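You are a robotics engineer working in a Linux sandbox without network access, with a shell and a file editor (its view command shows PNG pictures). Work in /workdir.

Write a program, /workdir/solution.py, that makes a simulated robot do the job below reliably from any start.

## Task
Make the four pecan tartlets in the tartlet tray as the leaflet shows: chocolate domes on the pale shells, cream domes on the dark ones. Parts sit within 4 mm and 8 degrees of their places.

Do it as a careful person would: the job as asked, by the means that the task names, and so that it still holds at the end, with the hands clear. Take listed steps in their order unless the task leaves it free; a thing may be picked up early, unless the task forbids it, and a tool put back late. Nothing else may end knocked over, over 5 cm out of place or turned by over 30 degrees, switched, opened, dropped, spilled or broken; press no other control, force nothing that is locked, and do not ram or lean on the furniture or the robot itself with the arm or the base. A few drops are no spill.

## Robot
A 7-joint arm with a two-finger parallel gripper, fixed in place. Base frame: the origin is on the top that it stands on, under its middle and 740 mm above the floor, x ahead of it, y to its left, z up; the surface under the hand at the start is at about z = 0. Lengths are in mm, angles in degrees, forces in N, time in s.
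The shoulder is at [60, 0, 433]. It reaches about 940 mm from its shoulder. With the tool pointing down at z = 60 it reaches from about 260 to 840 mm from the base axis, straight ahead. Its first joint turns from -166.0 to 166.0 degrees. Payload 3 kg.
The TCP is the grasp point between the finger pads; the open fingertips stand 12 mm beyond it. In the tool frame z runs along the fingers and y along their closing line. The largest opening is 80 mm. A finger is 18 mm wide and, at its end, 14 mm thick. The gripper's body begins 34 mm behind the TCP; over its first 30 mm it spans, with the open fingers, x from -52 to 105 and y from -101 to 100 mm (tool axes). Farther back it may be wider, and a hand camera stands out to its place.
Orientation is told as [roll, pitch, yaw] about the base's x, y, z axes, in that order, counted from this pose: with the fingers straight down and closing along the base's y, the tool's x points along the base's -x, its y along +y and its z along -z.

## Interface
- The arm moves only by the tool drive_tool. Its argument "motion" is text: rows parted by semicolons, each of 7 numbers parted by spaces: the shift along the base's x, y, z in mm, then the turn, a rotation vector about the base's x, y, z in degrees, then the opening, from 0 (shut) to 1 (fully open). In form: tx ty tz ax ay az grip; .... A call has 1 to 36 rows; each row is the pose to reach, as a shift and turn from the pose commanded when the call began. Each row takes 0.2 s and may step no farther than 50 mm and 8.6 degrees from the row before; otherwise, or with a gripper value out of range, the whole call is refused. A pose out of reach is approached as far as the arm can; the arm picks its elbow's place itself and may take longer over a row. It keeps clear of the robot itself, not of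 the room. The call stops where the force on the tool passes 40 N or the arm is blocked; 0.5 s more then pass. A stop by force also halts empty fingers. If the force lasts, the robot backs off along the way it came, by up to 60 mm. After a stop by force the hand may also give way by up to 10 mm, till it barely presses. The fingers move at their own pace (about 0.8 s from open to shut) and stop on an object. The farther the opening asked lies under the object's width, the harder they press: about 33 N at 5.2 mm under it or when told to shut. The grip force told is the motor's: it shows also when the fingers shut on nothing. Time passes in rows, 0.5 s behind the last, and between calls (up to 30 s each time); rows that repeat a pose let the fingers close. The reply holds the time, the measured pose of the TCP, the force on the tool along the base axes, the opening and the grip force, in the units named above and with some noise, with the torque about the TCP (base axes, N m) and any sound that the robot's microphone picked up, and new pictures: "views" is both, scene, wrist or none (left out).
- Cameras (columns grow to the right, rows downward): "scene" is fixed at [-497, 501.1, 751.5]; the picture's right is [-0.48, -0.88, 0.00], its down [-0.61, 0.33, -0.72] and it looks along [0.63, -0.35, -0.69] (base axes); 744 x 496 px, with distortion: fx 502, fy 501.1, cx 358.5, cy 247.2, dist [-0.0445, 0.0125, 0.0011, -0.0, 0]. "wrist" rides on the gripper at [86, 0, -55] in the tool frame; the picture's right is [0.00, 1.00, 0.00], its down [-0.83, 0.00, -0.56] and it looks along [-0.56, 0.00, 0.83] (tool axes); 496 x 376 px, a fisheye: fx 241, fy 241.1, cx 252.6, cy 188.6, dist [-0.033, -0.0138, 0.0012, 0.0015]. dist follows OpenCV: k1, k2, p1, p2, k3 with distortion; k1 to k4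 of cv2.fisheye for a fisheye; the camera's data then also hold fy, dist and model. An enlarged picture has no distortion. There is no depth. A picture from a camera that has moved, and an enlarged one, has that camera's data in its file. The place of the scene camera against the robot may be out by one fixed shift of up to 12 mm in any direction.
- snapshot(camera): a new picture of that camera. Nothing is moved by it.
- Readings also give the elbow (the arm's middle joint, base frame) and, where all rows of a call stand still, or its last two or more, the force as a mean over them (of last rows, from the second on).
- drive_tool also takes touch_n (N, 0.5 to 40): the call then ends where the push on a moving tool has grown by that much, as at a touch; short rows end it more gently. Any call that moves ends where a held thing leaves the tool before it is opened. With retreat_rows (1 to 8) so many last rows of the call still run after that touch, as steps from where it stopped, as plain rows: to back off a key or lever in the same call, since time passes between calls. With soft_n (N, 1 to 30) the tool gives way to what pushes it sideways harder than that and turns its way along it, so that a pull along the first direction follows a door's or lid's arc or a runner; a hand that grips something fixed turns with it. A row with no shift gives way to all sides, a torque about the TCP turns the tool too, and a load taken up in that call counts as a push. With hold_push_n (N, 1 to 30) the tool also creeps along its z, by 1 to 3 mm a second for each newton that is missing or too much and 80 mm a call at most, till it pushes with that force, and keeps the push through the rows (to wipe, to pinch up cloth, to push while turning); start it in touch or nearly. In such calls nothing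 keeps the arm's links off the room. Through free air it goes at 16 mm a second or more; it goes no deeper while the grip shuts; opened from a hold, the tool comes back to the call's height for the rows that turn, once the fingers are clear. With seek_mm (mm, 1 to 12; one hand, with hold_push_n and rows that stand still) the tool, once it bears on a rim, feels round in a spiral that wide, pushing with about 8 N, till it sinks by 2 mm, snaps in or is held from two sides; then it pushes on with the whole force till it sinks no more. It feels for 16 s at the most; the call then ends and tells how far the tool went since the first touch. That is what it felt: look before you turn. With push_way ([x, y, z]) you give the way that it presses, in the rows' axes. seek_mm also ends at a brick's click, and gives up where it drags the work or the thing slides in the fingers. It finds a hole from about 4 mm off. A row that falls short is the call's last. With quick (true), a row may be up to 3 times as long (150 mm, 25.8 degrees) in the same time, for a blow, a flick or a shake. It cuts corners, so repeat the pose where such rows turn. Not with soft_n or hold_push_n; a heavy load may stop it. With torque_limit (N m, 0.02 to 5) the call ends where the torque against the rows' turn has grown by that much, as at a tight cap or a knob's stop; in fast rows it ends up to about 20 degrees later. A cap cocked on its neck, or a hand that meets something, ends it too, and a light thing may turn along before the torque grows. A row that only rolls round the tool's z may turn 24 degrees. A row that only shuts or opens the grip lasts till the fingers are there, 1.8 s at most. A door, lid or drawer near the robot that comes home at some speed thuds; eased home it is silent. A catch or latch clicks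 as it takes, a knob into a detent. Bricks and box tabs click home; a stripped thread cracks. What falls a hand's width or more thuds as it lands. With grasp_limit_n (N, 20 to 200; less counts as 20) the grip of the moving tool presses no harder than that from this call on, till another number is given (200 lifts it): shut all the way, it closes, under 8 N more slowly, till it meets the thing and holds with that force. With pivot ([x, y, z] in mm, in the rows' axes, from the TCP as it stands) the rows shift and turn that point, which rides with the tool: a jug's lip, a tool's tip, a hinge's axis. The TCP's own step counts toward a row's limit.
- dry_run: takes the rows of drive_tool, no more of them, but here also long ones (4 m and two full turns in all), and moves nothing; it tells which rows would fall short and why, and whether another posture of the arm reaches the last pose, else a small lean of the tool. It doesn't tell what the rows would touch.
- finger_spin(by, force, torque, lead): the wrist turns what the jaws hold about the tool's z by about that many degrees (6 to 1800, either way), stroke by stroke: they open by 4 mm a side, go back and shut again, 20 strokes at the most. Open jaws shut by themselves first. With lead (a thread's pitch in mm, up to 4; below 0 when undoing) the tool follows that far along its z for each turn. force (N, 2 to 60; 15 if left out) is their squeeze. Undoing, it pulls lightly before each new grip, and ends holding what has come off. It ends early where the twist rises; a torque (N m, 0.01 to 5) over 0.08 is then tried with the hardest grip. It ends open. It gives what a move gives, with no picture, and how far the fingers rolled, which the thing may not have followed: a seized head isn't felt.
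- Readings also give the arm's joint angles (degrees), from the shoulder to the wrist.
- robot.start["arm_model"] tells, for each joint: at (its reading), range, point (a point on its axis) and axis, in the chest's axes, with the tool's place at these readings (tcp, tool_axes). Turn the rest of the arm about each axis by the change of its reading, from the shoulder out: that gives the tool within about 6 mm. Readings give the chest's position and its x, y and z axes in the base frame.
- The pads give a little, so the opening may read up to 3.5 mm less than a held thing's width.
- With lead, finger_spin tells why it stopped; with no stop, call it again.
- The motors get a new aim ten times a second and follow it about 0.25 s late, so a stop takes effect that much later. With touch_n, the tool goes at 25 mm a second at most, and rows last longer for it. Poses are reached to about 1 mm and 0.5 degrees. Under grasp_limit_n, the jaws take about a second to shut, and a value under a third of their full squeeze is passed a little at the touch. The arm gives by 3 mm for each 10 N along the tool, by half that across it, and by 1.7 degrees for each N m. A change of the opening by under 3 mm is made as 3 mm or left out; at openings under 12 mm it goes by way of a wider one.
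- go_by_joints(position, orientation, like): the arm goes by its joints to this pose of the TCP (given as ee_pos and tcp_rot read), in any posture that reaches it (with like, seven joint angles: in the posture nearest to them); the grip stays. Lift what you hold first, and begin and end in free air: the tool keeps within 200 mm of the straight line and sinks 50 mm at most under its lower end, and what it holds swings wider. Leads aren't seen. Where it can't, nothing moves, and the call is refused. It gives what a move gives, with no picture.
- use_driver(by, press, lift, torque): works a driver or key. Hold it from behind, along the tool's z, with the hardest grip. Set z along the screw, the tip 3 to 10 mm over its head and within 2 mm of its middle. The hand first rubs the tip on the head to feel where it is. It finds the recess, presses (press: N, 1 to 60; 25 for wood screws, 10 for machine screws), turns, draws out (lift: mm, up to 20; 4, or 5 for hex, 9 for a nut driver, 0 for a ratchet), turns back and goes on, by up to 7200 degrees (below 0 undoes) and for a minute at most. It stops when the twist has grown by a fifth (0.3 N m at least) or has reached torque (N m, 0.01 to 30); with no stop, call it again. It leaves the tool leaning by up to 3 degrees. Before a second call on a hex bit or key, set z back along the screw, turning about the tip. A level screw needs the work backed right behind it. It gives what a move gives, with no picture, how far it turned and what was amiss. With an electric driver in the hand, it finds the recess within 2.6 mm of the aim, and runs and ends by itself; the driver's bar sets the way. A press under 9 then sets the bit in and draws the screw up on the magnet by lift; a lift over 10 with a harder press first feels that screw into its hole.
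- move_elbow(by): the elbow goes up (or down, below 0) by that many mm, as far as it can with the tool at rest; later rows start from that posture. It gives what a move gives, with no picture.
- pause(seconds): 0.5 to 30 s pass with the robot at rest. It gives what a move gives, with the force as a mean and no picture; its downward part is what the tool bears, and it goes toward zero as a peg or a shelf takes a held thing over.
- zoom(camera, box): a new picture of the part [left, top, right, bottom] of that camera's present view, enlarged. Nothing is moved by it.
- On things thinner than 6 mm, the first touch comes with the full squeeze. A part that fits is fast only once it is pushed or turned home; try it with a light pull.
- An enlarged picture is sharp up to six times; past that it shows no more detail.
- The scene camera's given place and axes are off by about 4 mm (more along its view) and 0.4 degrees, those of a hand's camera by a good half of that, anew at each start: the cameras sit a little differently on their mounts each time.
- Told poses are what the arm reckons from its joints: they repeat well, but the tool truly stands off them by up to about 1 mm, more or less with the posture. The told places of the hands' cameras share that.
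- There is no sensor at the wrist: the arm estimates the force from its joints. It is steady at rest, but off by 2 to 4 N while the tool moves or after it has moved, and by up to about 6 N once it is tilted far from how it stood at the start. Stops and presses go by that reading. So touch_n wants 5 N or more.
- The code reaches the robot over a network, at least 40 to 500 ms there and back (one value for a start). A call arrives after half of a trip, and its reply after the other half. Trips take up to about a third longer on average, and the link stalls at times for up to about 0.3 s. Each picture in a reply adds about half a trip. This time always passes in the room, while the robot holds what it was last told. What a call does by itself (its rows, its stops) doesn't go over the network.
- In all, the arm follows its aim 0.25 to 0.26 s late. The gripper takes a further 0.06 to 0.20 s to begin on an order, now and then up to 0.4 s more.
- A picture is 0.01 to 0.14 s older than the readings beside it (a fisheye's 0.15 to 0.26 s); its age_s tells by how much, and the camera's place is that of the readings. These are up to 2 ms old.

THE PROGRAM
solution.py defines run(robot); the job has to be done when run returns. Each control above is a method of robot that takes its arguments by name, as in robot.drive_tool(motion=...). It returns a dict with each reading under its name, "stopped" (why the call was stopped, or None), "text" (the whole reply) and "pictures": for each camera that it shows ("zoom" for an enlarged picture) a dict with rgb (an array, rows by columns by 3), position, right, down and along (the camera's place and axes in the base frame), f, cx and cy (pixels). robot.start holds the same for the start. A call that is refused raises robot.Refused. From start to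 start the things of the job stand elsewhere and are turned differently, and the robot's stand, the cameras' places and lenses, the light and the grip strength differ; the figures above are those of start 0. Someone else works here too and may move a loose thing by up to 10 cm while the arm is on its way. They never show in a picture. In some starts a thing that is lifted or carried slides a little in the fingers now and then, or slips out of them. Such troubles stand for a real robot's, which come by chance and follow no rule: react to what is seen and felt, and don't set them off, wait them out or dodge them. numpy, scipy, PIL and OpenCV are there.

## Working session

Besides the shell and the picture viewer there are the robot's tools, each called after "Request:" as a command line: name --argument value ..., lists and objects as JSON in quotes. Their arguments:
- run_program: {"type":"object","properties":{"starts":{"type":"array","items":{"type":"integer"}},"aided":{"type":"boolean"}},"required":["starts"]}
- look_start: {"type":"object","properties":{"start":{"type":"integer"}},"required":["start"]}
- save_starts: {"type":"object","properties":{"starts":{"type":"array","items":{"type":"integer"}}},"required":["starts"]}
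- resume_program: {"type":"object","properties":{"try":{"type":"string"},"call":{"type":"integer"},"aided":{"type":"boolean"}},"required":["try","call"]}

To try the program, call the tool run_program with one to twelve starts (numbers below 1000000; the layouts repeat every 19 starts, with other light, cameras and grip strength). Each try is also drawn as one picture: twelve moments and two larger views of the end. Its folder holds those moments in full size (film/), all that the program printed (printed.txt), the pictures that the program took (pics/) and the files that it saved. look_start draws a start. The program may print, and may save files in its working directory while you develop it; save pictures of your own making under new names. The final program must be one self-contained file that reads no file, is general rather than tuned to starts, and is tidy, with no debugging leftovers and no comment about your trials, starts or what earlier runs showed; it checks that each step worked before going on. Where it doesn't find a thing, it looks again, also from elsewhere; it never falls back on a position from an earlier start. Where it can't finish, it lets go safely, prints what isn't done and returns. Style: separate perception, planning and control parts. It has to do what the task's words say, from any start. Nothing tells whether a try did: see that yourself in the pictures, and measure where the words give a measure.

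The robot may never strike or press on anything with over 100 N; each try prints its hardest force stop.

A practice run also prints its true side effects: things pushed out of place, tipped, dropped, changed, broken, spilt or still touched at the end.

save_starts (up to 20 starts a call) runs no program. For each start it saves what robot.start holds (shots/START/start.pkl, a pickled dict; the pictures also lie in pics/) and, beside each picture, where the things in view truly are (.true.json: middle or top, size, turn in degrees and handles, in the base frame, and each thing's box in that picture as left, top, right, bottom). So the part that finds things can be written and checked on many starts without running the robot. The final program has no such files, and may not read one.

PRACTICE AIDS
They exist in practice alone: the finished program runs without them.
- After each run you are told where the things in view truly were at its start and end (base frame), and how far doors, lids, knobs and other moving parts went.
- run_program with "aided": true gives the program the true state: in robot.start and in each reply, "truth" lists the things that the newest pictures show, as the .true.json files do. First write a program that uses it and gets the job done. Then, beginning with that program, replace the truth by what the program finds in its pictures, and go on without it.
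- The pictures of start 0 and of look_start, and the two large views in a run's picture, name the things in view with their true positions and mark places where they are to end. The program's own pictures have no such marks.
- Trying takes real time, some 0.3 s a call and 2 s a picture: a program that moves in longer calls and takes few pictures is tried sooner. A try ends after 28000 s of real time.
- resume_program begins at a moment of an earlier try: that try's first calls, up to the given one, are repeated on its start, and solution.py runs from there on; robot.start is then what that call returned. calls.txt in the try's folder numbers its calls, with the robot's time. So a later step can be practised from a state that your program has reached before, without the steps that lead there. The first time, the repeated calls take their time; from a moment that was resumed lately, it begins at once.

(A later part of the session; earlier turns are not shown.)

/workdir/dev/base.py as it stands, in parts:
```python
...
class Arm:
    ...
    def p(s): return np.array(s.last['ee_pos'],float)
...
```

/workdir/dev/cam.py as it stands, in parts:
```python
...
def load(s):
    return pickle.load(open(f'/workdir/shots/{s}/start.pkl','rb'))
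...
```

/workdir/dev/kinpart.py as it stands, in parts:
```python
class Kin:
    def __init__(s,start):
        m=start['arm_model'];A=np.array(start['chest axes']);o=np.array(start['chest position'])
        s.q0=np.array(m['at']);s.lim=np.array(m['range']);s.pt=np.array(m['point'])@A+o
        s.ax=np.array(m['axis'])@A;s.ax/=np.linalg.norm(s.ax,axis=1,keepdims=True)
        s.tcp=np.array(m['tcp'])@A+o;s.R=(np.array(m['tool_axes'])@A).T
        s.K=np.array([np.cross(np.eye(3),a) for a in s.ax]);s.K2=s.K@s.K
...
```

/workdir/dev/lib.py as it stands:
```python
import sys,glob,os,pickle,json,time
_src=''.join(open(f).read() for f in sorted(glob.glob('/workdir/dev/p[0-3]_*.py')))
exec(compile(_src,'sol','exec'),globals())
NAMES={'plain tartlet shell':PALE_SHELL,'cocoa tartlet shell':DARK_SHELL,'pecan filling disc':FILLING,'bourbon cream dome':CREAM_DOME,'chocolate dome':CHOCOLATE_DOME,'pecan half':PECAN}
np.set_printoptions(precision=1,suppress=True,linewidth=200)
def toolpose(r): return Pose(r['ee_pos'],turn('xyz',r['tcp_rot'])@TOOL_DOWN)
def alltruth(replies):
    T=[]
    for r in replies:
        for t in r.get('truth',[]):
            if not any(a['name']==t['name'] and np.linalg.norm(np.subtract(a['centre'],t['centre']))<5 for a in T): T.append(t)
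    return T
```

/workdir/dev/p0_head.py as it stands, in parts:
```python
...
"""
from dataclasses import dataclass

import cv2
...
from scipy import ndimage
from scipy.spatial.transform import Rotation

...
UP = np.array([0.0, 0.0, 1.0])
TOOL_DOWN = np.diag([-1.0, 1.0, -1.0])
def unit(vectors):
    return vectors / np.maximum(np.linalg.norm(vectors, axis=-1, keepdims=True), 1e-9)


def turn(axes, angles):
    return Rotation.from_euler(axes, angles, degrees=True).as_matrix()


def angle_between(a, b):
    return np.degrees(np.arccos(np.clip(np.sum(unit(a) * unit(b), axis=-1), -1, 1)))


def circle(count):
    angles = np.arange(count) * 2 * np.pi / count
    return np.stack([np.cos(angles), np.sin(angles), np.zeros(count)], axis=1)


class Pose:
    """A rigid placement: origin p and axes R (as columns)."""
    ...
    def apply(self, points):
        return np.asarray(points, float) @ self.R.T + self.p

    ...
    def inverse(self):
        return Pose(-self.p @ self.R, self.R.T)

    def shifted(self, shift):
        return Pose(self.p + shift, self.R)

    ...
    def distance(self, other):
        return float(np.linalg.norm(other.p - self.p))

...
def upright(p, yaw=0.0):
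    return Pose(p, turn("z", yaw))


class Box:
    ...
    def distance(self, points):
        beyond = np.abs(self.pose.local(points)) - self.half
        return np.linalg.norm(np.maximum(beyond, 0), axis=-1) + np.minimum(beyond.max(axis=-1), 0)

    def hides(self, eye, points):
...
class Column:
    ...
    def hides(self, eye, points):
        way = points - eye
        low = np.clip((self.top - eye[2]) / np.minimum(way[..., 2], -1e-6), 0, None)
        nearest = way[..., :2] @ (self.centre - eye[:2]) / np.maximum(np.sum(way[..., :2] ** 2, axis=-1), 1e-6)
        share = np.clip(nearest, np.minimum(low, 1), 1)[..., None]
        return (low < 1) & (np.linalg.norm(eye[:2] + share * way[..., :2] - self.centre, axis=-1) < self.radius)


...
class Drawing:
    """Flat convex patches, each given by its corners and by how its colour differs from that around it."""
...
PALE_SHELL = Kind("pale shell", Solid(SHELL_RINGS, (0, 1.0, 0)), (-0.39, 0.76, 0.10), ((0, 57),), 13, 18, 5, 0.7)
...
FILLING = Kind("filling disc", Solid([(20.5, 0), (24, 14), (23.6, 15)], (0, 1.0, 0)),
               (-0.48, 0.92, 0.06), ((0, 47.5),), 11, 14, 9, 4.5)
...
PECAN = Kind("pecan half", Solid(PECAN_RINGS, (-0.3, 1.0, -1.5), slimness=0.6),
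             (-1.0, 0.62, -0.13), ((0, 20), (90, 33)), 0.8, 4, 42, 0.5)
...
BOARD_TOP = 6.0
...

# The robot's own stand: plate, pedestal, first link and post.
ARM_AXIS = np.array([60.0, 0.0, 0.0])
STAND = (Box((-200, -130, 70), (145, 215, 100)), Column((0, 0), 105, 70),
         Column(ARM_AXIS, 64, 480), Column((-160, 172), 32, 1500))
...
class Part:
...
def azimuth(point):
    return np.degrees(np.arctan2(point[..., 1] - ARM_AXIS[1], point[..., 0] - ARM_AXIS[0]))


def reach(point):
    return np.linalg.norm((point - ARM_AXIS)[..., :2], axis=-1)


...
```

View /tmp/a.png

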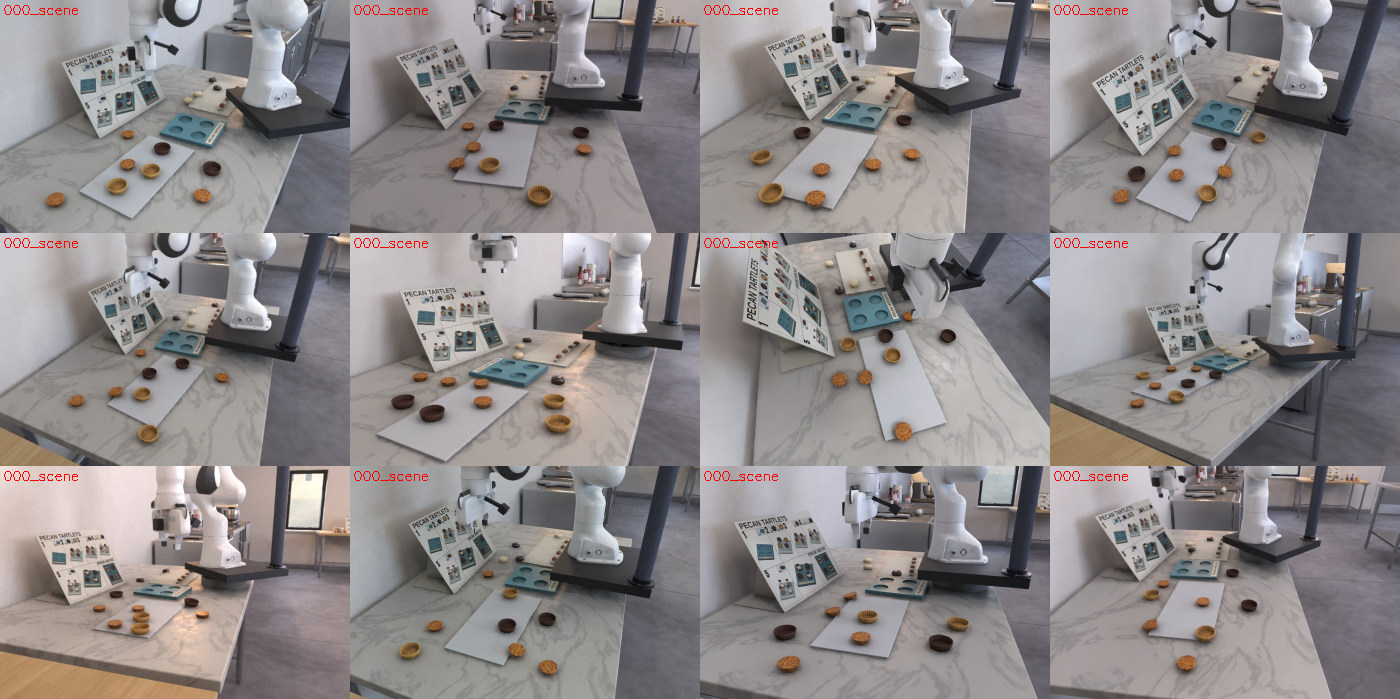

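```bash
cd /workdir && cat > dev/p2_plan.py <<'E'

# ----------------------------------------------------------------------------------------------
# Planning
# ----------------------------------------------------------------------------------------------

FULLY_OPEN = 80.0
FINGER_PLAY = 14.0    # how much wider than a part the fingers stand while they go round it
CARRY_LEVEL = 36.0    # just over the loose parts
EMPTY_LEVEL = 42.0
CAMERA = Pose((86, 0, -55), turn("xz", [-34, 90]))


def tool_axes(yaw, lean):
    """The tool pointing down, with its wrist leaning towards the camera's side."""
    return turn("yz", [-lean, yaw]) @ TOOL_DOWN


class Kinematics:
    """The arm's joints, for many postures at once."""

    def __init__(self, start):
        model = start["arm_model"]
        chest = Pose(start["chest position"], np.transpose(start["chest axes"]))
        self.rest = np.array(model["at"], float)
        self.low, self.high = np.transpose(model["range"])
        self.points = chest.apply(model["point"])
        self.axes = unit(np.array(model["axis"]) @ chest.R.T)
        self.tool = chest @ Pose(model["tcp"], np.transpose(model["tool_axes"]))
        self.crosses = [np.cross(np.eye(3), axis) for axis in self.axes]

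    def forward(self, joints):
        """The tool's place and axes, and each joint's point and axis."""
        angles = np.radians(joints - self.rest)[..., None, None]
        R, shift, points, axes = np.tile(np.eye(3), (len(joints), 1, 1)), 0, [], []
        for index, cross in enumerate(self.crosses):
            points.append(R @ self.points[index] + shift)
            axes.append(R @ self.axes[index])
            angle = angles[:, index]
            R = R @ (np.eye(3) + np.sin(angle) * cross + (1 - np.cos(angle)) * (cross @ cross))
            shift = points[-1] - R @ self.points[index]
        return R @ self.tool.p + shift, R @ self.tool.R, np.stack(points, axis=1), np.stack(axes, axis=1)

    def pose(self, joints):
        place, R, _, _ = self.forward(joints[None])
        return Pose(place[0], R[0])

    def room(self, joints):
        """How far each joint is from its ends."""
        return np.minimum(joints - self.low, self.high - joints)

    def solve(self, places, rotations, joints, free=np.ones(7), rounds=14):
        """The postures nearest to the given ones that reach these poses, and whether they do."""
        for _ in range(rounds):
            place, R, points, axes = self.forward(joints)
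            error = np.hstack([(places - place) / 300, np.cross(R, rotations, axis=1).sum(axis=2) / 2])
            slopes = np.concatenate([np.cross(axes, place[:, None] - points) / 300, axes], axis=2) * free[:, None]
            gram = slopes.transpose(0, 2, 1) @ slopes + 1e-3 * np.eye(6)
            step = np.degrees(slopes @ np.linalg.solve(gram, error[..., None]))[..., 0]
            joints = joints + step * 25 / np.maximum(np.abs(step).max(axis=1, keepdims=True), 25)
        middle = (self.low + self.high) / 2
        joints = middle + (joints - middle + 180) % 360 - 180
        return joints, (np.linalg.norm(error, axis=1) < 0.003) & (self.room(joints).min(axis=1) > 2.5)

    def postures(self, poses):
        """Postures for these tool poses, one for each roll of the forearm, and the index of each one's pose."""
        places, rotations = np.array([pose.p for pose in poses]), np.array([pose.R for pose in poses])
        rolls = [0, 20, 45] + ([75, 105, 130, 150] if reach(places).min() < 330 else [])
        rolls = np.unique(np.outer(rolls, [-1, 1]))
        index, roll = np.repeat(np.arange(len(poses)), len(rolls)), np.tile(rolls, len(poses))
        swing = azimuth(places - 200 * rotations[:, :, 2])[index]
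        yaw = np.degrees(np.arctan2(-rotations[:, 1, 0], -rotations[:, 0, 0]))[index]
        seeds = np.stack(np.broadcast_arrays(swing, 25, 0, 135, roll, 20, swing - yaw - roll), axis=1)
        joints, found = self.solve(places[index], rotations[index], seeds, free=np.arange(7) != 4, rounds=20)
        return joints[found], index[found]


def hand_spheres():
    """The hand and its camera as spheres (x, y, z, radius) in the tool's frame."""
    return np.array([(x, y, -46, 12) for x in (-8, 8) for y in np.linspace(-89, 89, 9)]
                    + [(0, y, -78, 30 - abs(y) / 13) for y in np.linspace(-78, 78, 5)]
                    + [(-41, y, z, 11) for y in (-10, 10) for z in (-61, -81)]
                    + [(x, y, z, 0) for x, z in ((96, -48), (110, -69)) for y in (-21, 0, 21)]
                    + [(93, -8, -66, 15), (93, 8, -66, 15), (55, 0, -88, 14)]
                    + [(0, 0, z, 47) for z in (-145, -190, -240)], float)


class Body:
    """The arm, the hand and what it holds, as spheres."""

    def __init__(self, kinematics, opening, load=None, kind=None):
        self.kinematics, self.load = kinematics, load
        inner = opening / 2
        tips = [(x, side * (inner + y), 12, 0) for side in (-1, 1) for x in (-9, 9) for y in (0, 14)]
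        tips += [(0, side * (inner + 10), -4, 11) for side in (-1, 1)]
        if load is not None:
            rings = kind.shape.points.reshape(-1, 60, 3)[[0, 1], ::5].reshape(-1, 3)
            tips += [(*point, 0) for point in load.apply(rings)]
        hand = np.vstack([hand_spheres(), [(0, side * (inner + 19), -24, 14) for side in (-1, 1)]])
        self.in_tool = np.vstack([tips, hand])[:, :3]
        self.radii = np.r_[np.array(tips)[:, 3], hand[:, 3] + 2, 80, 60, 50, 32, 32, 56, 50]
        self.floors = np.where(np.arange(len(self.radii)) < len(tips), 0.5, BOARD_TOP + 3)

    def centres(self, joints):
        place, R, points, axes = self.kinematics.forward(joints)
        wrist, along, aside = points[:, 4], axes[:, 4], axes[:, 5]
        arm = [points[:, 3]] + [wrist - back * along + out * aside
                                for back, out in ((220, 0), (180, 45), (120, 80), (70, 88), (0, 68), (0, 0))]
        return np.concatenate([place[:, None] + self.in_tool @ R.transpose(0, 2, 1), np.stack(arm, axis=1)], axis=1)


class Obstacles:
    """What the arm has to keep clear of: tall blocks, low things on the table, and the table."""

    def __init__(self, blocks, things, level=0.0):
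        self.blocks, self.things, self.level = blocks, things, level

    def intrusion(self, body, joints, extra=0.0):
        """How deep each posture reaches into the margins round the obstacles; extra widens them."""
        centres = body.centres(joints)
        bottoms = centres[..., 2] - body.radii
        depth = np.maximum(np.maximum(body.floors, self.level) + min(extra, 3) - bottoms, 0) ** 2
        for block in self.blocks:
            depth += np.maximum(11 + extra + body.radii - block.distance(centres), 0) ** 2
        low = bottoms < 65 + extra
        spots, radii = centres[low], np.broadcast_to(body.radii, low.shape)[low]
        depth[low] += sum(np.maximum(2 + extra + radii - thing.distance(spots), 0) ** 2 for thing in self.things)
        return np.sqrt(depth.sum(axis=1))


def hold_pose(kind, grip_turn, lean):
    """The tool's pose in a part's frame: tips as low as they may be, pads bearing well inside their edges."""
    sin, cos = np.sin(np.radians(abs(lean))), np.cos(np.radians(lean))
    inset = (kind.hold_height - kind.tip_height) / (sin + cos)
    x = min(abs(lean) / 20, 1) * (9 - inset)
    z = 12 - (kind.hold_height - kind.tip_height - (9 - x) * sin) / cos
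    R = tool_axes(grip_turn, lean)
    return Pose(kind.hold_height * UP - R @ [np.sign(lean) * x, 0, z], R)


@dataclass
class Stance:
    """A way to come at a part or a seat from above."""
    hold: Pose          # of the tool, in the frame of the part or the seat
    lift: float         # of the hover over that
    joints: np.ndarray  # at the hover
    cost: float
    width: float = 0.0


class Planner:
    LEANS = (0, 8, 15, 22, 28, -12, -22)

    def __init__(self, kinematics):
        self.kinematics = kinematics

    def strain(self, joints, body, obstacles):
        """How awkward each postures is; infinite where it comes too near to something."""
        cramped = np.sum(np.maximum(1 - self.kinematics.room(joints) / 22, 0) ** 2, axis=1)
        twisted = (joints[:, 2] / 70) ** 2 + np.abs(joints[:, 4]) / 200
        stretched = np.maximum(55 - joints[:, 3], 0) / 25
        tight = obstacles.intrusion(body, joints, extra=9) / 7
        return np.where(obstacles.intrusion(body, joints) > 0, np.inf, 3 * cramped + twisted + stretched + tight)

    @staticmethod
    def travel(start, goals):
        return np.max(np.abs(goals - start) * [1, 1, 1.3, 1, 1.3, 1, 0.6], axis=-1) / 110

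    def stances(self, target, kind, hold, body, obstacles, level):
        """Ways to bring the tool to a hold on the target, turned as the part's symmetry allows."""
        holds = [upright((0, 0, 0), yaw) @ hold for yaw in range(0, 360, 15 if kind.round else 180)]
        poses = [target @ turned for turned in holds]
        joints, index = self.kinematics.postures(poses)
        costs = self.strain(joints, body, obstacles)
        joints, index, costs = (array[np.isfinite(costs)] for array in (joints, index, costs))
        if not len(joints):
            return []
        lifts = np.maximum(level - (body.centres(joints)[..., 2] - body.radii).min(axis=1), 18)
        places = np.array([poses[i].p for i in index]) + np.outer(lifts, UP)
        hovers, found = self.kinematics.solve(places, np.array([poses[i].R for i in index]), joints, rounds=7)
        costs = (costs + self.strain(hovers, body, obstacles)) / 2
        return [Stance(holds[index[k]], lifts[k], hovers[k], costs[k]) for k in np.flatnonzero(found & np.isfinite(costs))]

    def seatings(self, start, seat, kind, hold, width, obstacles):
        """Ways to set a held part on its seat, best first."""
        body = Body(self.kinematics, width + FINGER_PLAY / 2)
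        level = CARRY_LEVEL + 5 + kind.tip_height
        stances = self.stances(seat.shifted(kind.drop * UP), kind, hold, body, obstacles, level)
        return sorted(stances, key=lambda stance: stance.cost + self.travel(start, stance.joints))

    def grasps(self, start, part, obstacles, seat, seat_obstacles):
        """Ways to take a part such that it can then be set on its seat, best first."""
        grasps, kind = [], part.kind
        for (grip_turn, width), lean in itertools.product(kind.grips, self.LEANS):
            handicap = abs(lean) / 25 + (lean < 0) / 2 + grip_turn / 90
            if len(grasps) > 8 and handicap > min(grasp.cost for grasp in grasps):
                continue
            hold = hold_pose(kind, grip_turn, lean)
            ends = self.seatings(start, seat, kind, hold, width, seat_obstacles)
            if not ends:
                continue
            end_joints, end_costs = np.array([end.joints for end in ends]), np.array([end.cost for end in ends])
            body = Body(self.kinematics, width + FINGER_PLAY)
            for grasp in self.stances(part.pose, kind, hold, body, obstacles, CARRY_LEVEL + 7 + kind.tip_height):
                slant = abs(np.degrees(np.arcsin((part.pose.R @ grasp.hold.R)[2, 1])))
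                grasp.width = width
                grasp.cost += (handicap + slant / 8 + self.travel(start, grasp.joints) / 2
                               + np.min(end_costs + self.travel(grasp.joints, end_joints) / 2))
                grasps.append(grasp)
        return sorted(grasps, key=lambda grasp: grasp.cost)

    def lookouts(self, start, target, distance, body, obstacles, earlier=()):
        """Postures that look down at the target from about that far and not as the earlier eyes did, best first."""
        poses, costs = [], []
        for yaw, lean, aside, scale in itertools.product(range(0, 360, 30), (-25, -10, 5, 22), (0, 20), (1, 1.4)):
            R = tool_axes(yaw, lean)
            sight = R @ CAMERA.R @ turn("x", aside)[:, 2]
            eye = target - scale * distance * sight
            if not any(block.hides(eye, target + 35 * circle(6)).any() for block in obstacles.blocks):
                poses.append(Pose(eye - R @ CAMERA.p, R))
                costs.append(angle_between(sight, -UP) / 25 + 2 * (scale - 1) + abs(lean) / 60
                             + sum(max(0, 3 - angle_between(sight, target - other) / 10) for other in earlier))
        if not poses:
            return []
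        joints, index = self.kinematics.postures(poses)
        costs = np.array(costs)[index] + self.strain(joints, body, obstacles) + self.travel(start, joints)
        return [joints[k] for k in np.argsort(costs) if np.isfinite(costs[k])]

    def faults(self, joints, body, obstacles):
        """What is wrong with postures on the way: too near to something, cramped, or carrying high or aslant."""
        faults = [obstacles.intrusion(body, joints, extra=8),
                  np.linalg.norm(np.maximum(8 - self.kinematics.room(joints), 0), axis=1)]
        if body.load is not None:
            place, R, _, _ = self.kinematics.forward(joints)
            faults += [np.maximum((place + R @ body.load.p)[:, 2] - obstacles.level - 8, 0) / 12,
                       np.maximum(angle_between(R @ body.load.R[:, 2], UP) - 8, 0) / 12]
        return np.stack(faults, axis=1)

    @staticmethod
    def between(stops, body, spacing):
        """Postures along straight joint moves through the stops, close enough to miss nothing."""
        path = [stops[0]]
        for a, b in zip(stops, stops[1:]):
            hops = np.linalg.norm(np.diff(body.centres(np.linspace(a, b, 5)), axis=0), axis=2).max(axis=1)
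            path += list(np.linspace(a, b, int(hops.sum() / spacing) + 3)[1:])
        return np.array(path)

    def relax(self, path, body, obstacles):
        """Pull a path tight, like a band that the faults push aside."""
        path, count = path.copy(), len(path) - 2
        tension = 0.15 * np.kron(2 * np.eye(count) - np.eye(count, k=1) - np.eye(count, k=-1), np.eye(7))
        probes = np.vstack([np.zeros(7), 0.05 * np.eye(7)])
        for damping in np.geomspace(0.01, 1.0, 22):
            faults = self.faults((path[1:-1, None] + probes).reshape(-1, 7), body, obstacles).reshape(count, 8, -1)
            slopes = (faults[:, 1:] - faults[:, :1]) / 0.05
            pull = 0.15 * np.diff(path, 2, axis=0) - np.einsum("njf,nf->nj", slopes, faults[:, 0])
            stiffness = tension + block_diag(*(slopes @ slopes.transpose(0, 2, 1))) + damping * np.eye(7 * count)
            step = np.linalg.solve(stiffness, pull.ravel()).reshape(count, 7)
            path[1:-1] += step * 8 / max(np.abs(step).max(), 8)
        return path

    def thin_out(self, path, body, obstacles):
        """The fewest stops of a path between which straight joint moves do about as well; None if it is blocked."""
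        allowed = obstacles.intrusion(body, path[[0, -1]], extra=2)
        carried = self.faults(path, body, obstacles)[:, 2:].sum(axis=1)
        stops, here = [], 0
        while here < len(path) - 1:
            for there in range(len(path) - 1, here, -1):
                if np.abs(path[there] - path[here])[:6].max() > 65 and there > here + 1:
                    continue
                move = self.between(path[[here, there]], body, 10)
                near_end = np.abs(move[:, None] - path[[0, -1]]).max(axis=2) < 12
                if (np.all(obstacles.intrusion(body, move, extra=2) <= 0.5 + np.max(near_end * allowed, axis=1))
                        and self.kinematics.room(path[there]).min() > 2
                        and self.faults(move, body, obstacles)[:, 2:].sum(axis=1).max() < carried[here:there + 1].max() + 1):
                    break
            else:
                return None
            stops.append(path[there])
            here = there
        return stops

    def route(self, start, goal, body, obstacles):
        """Stops on a clear way from one posture to another; None if none is found."""
        drawn_in = [[np.r_[end[0], pitch, 0, 145, end[4], 35 - pitch, end[6]] for end in (start, goal)] for pitch in (10, -15)]
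        for detour in [[]] + drawn_in:
            path = self.between([start, *detour, goal], body, 40)
            if body.load is not None or detour or obstacles.intrusion(body, path, extra=5).max() > 0:
                path = self.relax(path, body, obstacles)
            stops = self.thin_out(path, body, obstacles)
            if stops:
                return stops
        return None
E
python - <<'E'
import re
s=open('/workdir/dev/p0_head.py').read()
s=s.replace("from dataclasses import dataclass\n","import itertools\nfrom dataclasses import dataclass\n").replace("from scipy.spatial.transform","from scipy.linalg import block_diag\nfrom scipy.spatial.transform")
s=s.replace('''# The robot's own stand''','''# The open fingers' dark pads, in a plane that faces the hand camera.
PAD_PLANE = Pose((0.6, 0, 1.9), turn("xz", [-56, 90]))
PAD_CORNERS = np.array([(38.8, -11, 0), (49.9, -11, 0), (54.2, 1.5, 0), (46.4, 11.1, 0), (38.3, 11.1, 0),
                        (37.2, 5, 0), (35.7, 0.5, 0), (35.9, -4.5, 0)])
PADS = Drawing([(PAD_CORNERS * [side, 1, 1], (-1.0, 0, 0)) for side in (-1, 1)], spacing=0.8)

# The robot's own stand''')
open('/workdir/dev/p0_head.py','w').write(s)
E
cat > /tmp/f.py <<'E'
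exec(open('/workdir/dev/lib.py').read())
st=pickle.load(open('shots/1/start.pkl','rb'));K=Kinematics(st);P=Planner(K)
print(CAMERA.R, tool_axes(30,10)-Rotation.from_euler('xyz',[0,-10,30],degrees=True).as_matrix()@TOOL_DOWN)
q=np.array([0,0,0,140,0,40,0.]);ob=Obstacles(list(STAND),[])
for kind,pos,yaw,seat in [(PECAN,(189,2,14),-87,upright((190,177,42),-89)),(FILLING,(-169,260,0),0,upright((190,120,9),0)),(PALE_SHELL,(777,-415,0),0,upright((400,-300,5),0)),(PECAN,(185,-59,14),-85,upright((190,100,42),-95))]:
    t=time.time();part=Part(kind,upright(pos,yaw));G=P.grasps(q,part,ob,seat,ob);t1=time.time()
    print(kind.name,len(G),'%.2f'%(t1-t))
    if not G: continue
    g=G[0];tool=part.pose@g.hold;print(' ',g.joints,g.cost,g.width,tool.p,Rotation.from_matrix(tool.R@TOOL_DOWN).as_euler('xyz',degrees=True),g.lift)
    S=P.seatings(g.joints,seat,kind,g.hold,g.width,ob);print(' ',S[0].joints,S[0].cost);t2=time.time()
    b=Body(K,g.width,g.hold.inverse(),kind);r=P.route(g.joints,S[0].joints,b,Obstacles(list(STAND),[],CARRY_LEVEL));t3=time.time()
    print('  route',None if r is None else len(r),'%.2f'%(t3-t2))
    if r: print('  ',[int((K.pose(j)@b.load).p[2]) for j in P.between([g.joints]+r,b,60)])
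    b=Body(K,80);L=P.lookouts(q,np.array(pos)+10*UP,170,b,Obstacles(list(STAND),[],EMPTY_LEVEL));t4=time.time();print('  look',len(L),L[0],(K.pose(L[0])@CAMERA).p,'%.2f'%(t4-t3))
    r=P.route(L[0],g.joints,b,Obstacles(list(STAND),[],EMPTY_LEVEL));print('  route',None if r is None else len(r),'%.2f'%(time.time()-t4))
E
OMP_NUM_THREADS=1 python /tmp/f.py
```

```text
[[ 0.  -0.8 -0.6]
 [ 1.   0.   0. ]
 [ 0.  -0.6  0.8]] [[0. 0. 0.]
 [0. 0. 0.]
 [0. 0. 0.]]
pecan half 10 0.17
  [   9.7   41.8  -19.9  154.2 -130.5  -11.9  -61.5] 5.570743620715975 33 [186.5   1.9  29.3] [   0.  -22. -177.] 29.000006238825286
  [  39.3   39.9   -9.7  144.7 -131.2  -22.8  -19.6] 1.3872239514124678
  route 1 0.04
   [43, 44, 46, 49, 54, 60]
  look 212 [ -0.2  14.9   0.5 168.    0.   22.1   0.3] [221.4   2.  190.9] 0.16
  route 5 0.05
filling disc 1 0.22
  [ 100.3   31.9   21.9  147.2   21.    24.2 -154.7] 4.700762458841032 47.5 [-169.4  258.7   25.8] [   0.  -28. -105.] 43.00000719777351
  [ -31.1   40.5   36.1  163.8  -68.4   30.  -118.5] 1.1966036308776578
  route 4 0.09
   [43, 41, 41, 40, 40, 39, 39, 40, 39, 40, 40, 39, 39, 39, 39, 39, 41]
  look 160 [ 73.8  33.2  33.3 145.    0.   24.5  45.4] [-152.8  288.1  176.9] 0.18
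  route 2 0.04
pale shell 51 0.25
  [-30.1  76.1   0.   59.5  -0.   16.4  -0.1] 2.264210944205266 57 [ 777.7 -415.4   27.8] [  0. -28. -30.] 43.00000772860567
  [ -82.3   42.6   30.7  130.4    1.5   30.1 -131.7] 0.17985419090979723
  route 7 0.11
   [43, 41, 40, 41, 41, 41, 42, 42, 42, 43, 42, 42, 43, 42, 42, 42, 41, 41, 41, 40, 40, 41]
  look 256 [ -22.5   63.3   -6.4   69.7    0.    38.9 -144.9] [ 782.9 -425.3  179.6] 0.09
  route 1 0.00
pecan half 7 0.15
  [  14.6   49.8  -32.7  148.7 -132.4  -21.4  -68.3] 6.408633903315586 33 [183.7 -59.1  29.6] [   0.  -28. -175.] 29.00000638755556
  [  27.    43.   -15.6  148.1 -131.5  -25.6  -32.3] 1.8588772902689152
  route 1 0.03
   [43, 43, 47, 52, 60]
  look 199 [-31.2  15.4   3.  166.6   0.   23.1   1.9] [213.1 -75.2 190.9] 0.14
  route 5 0.19
```

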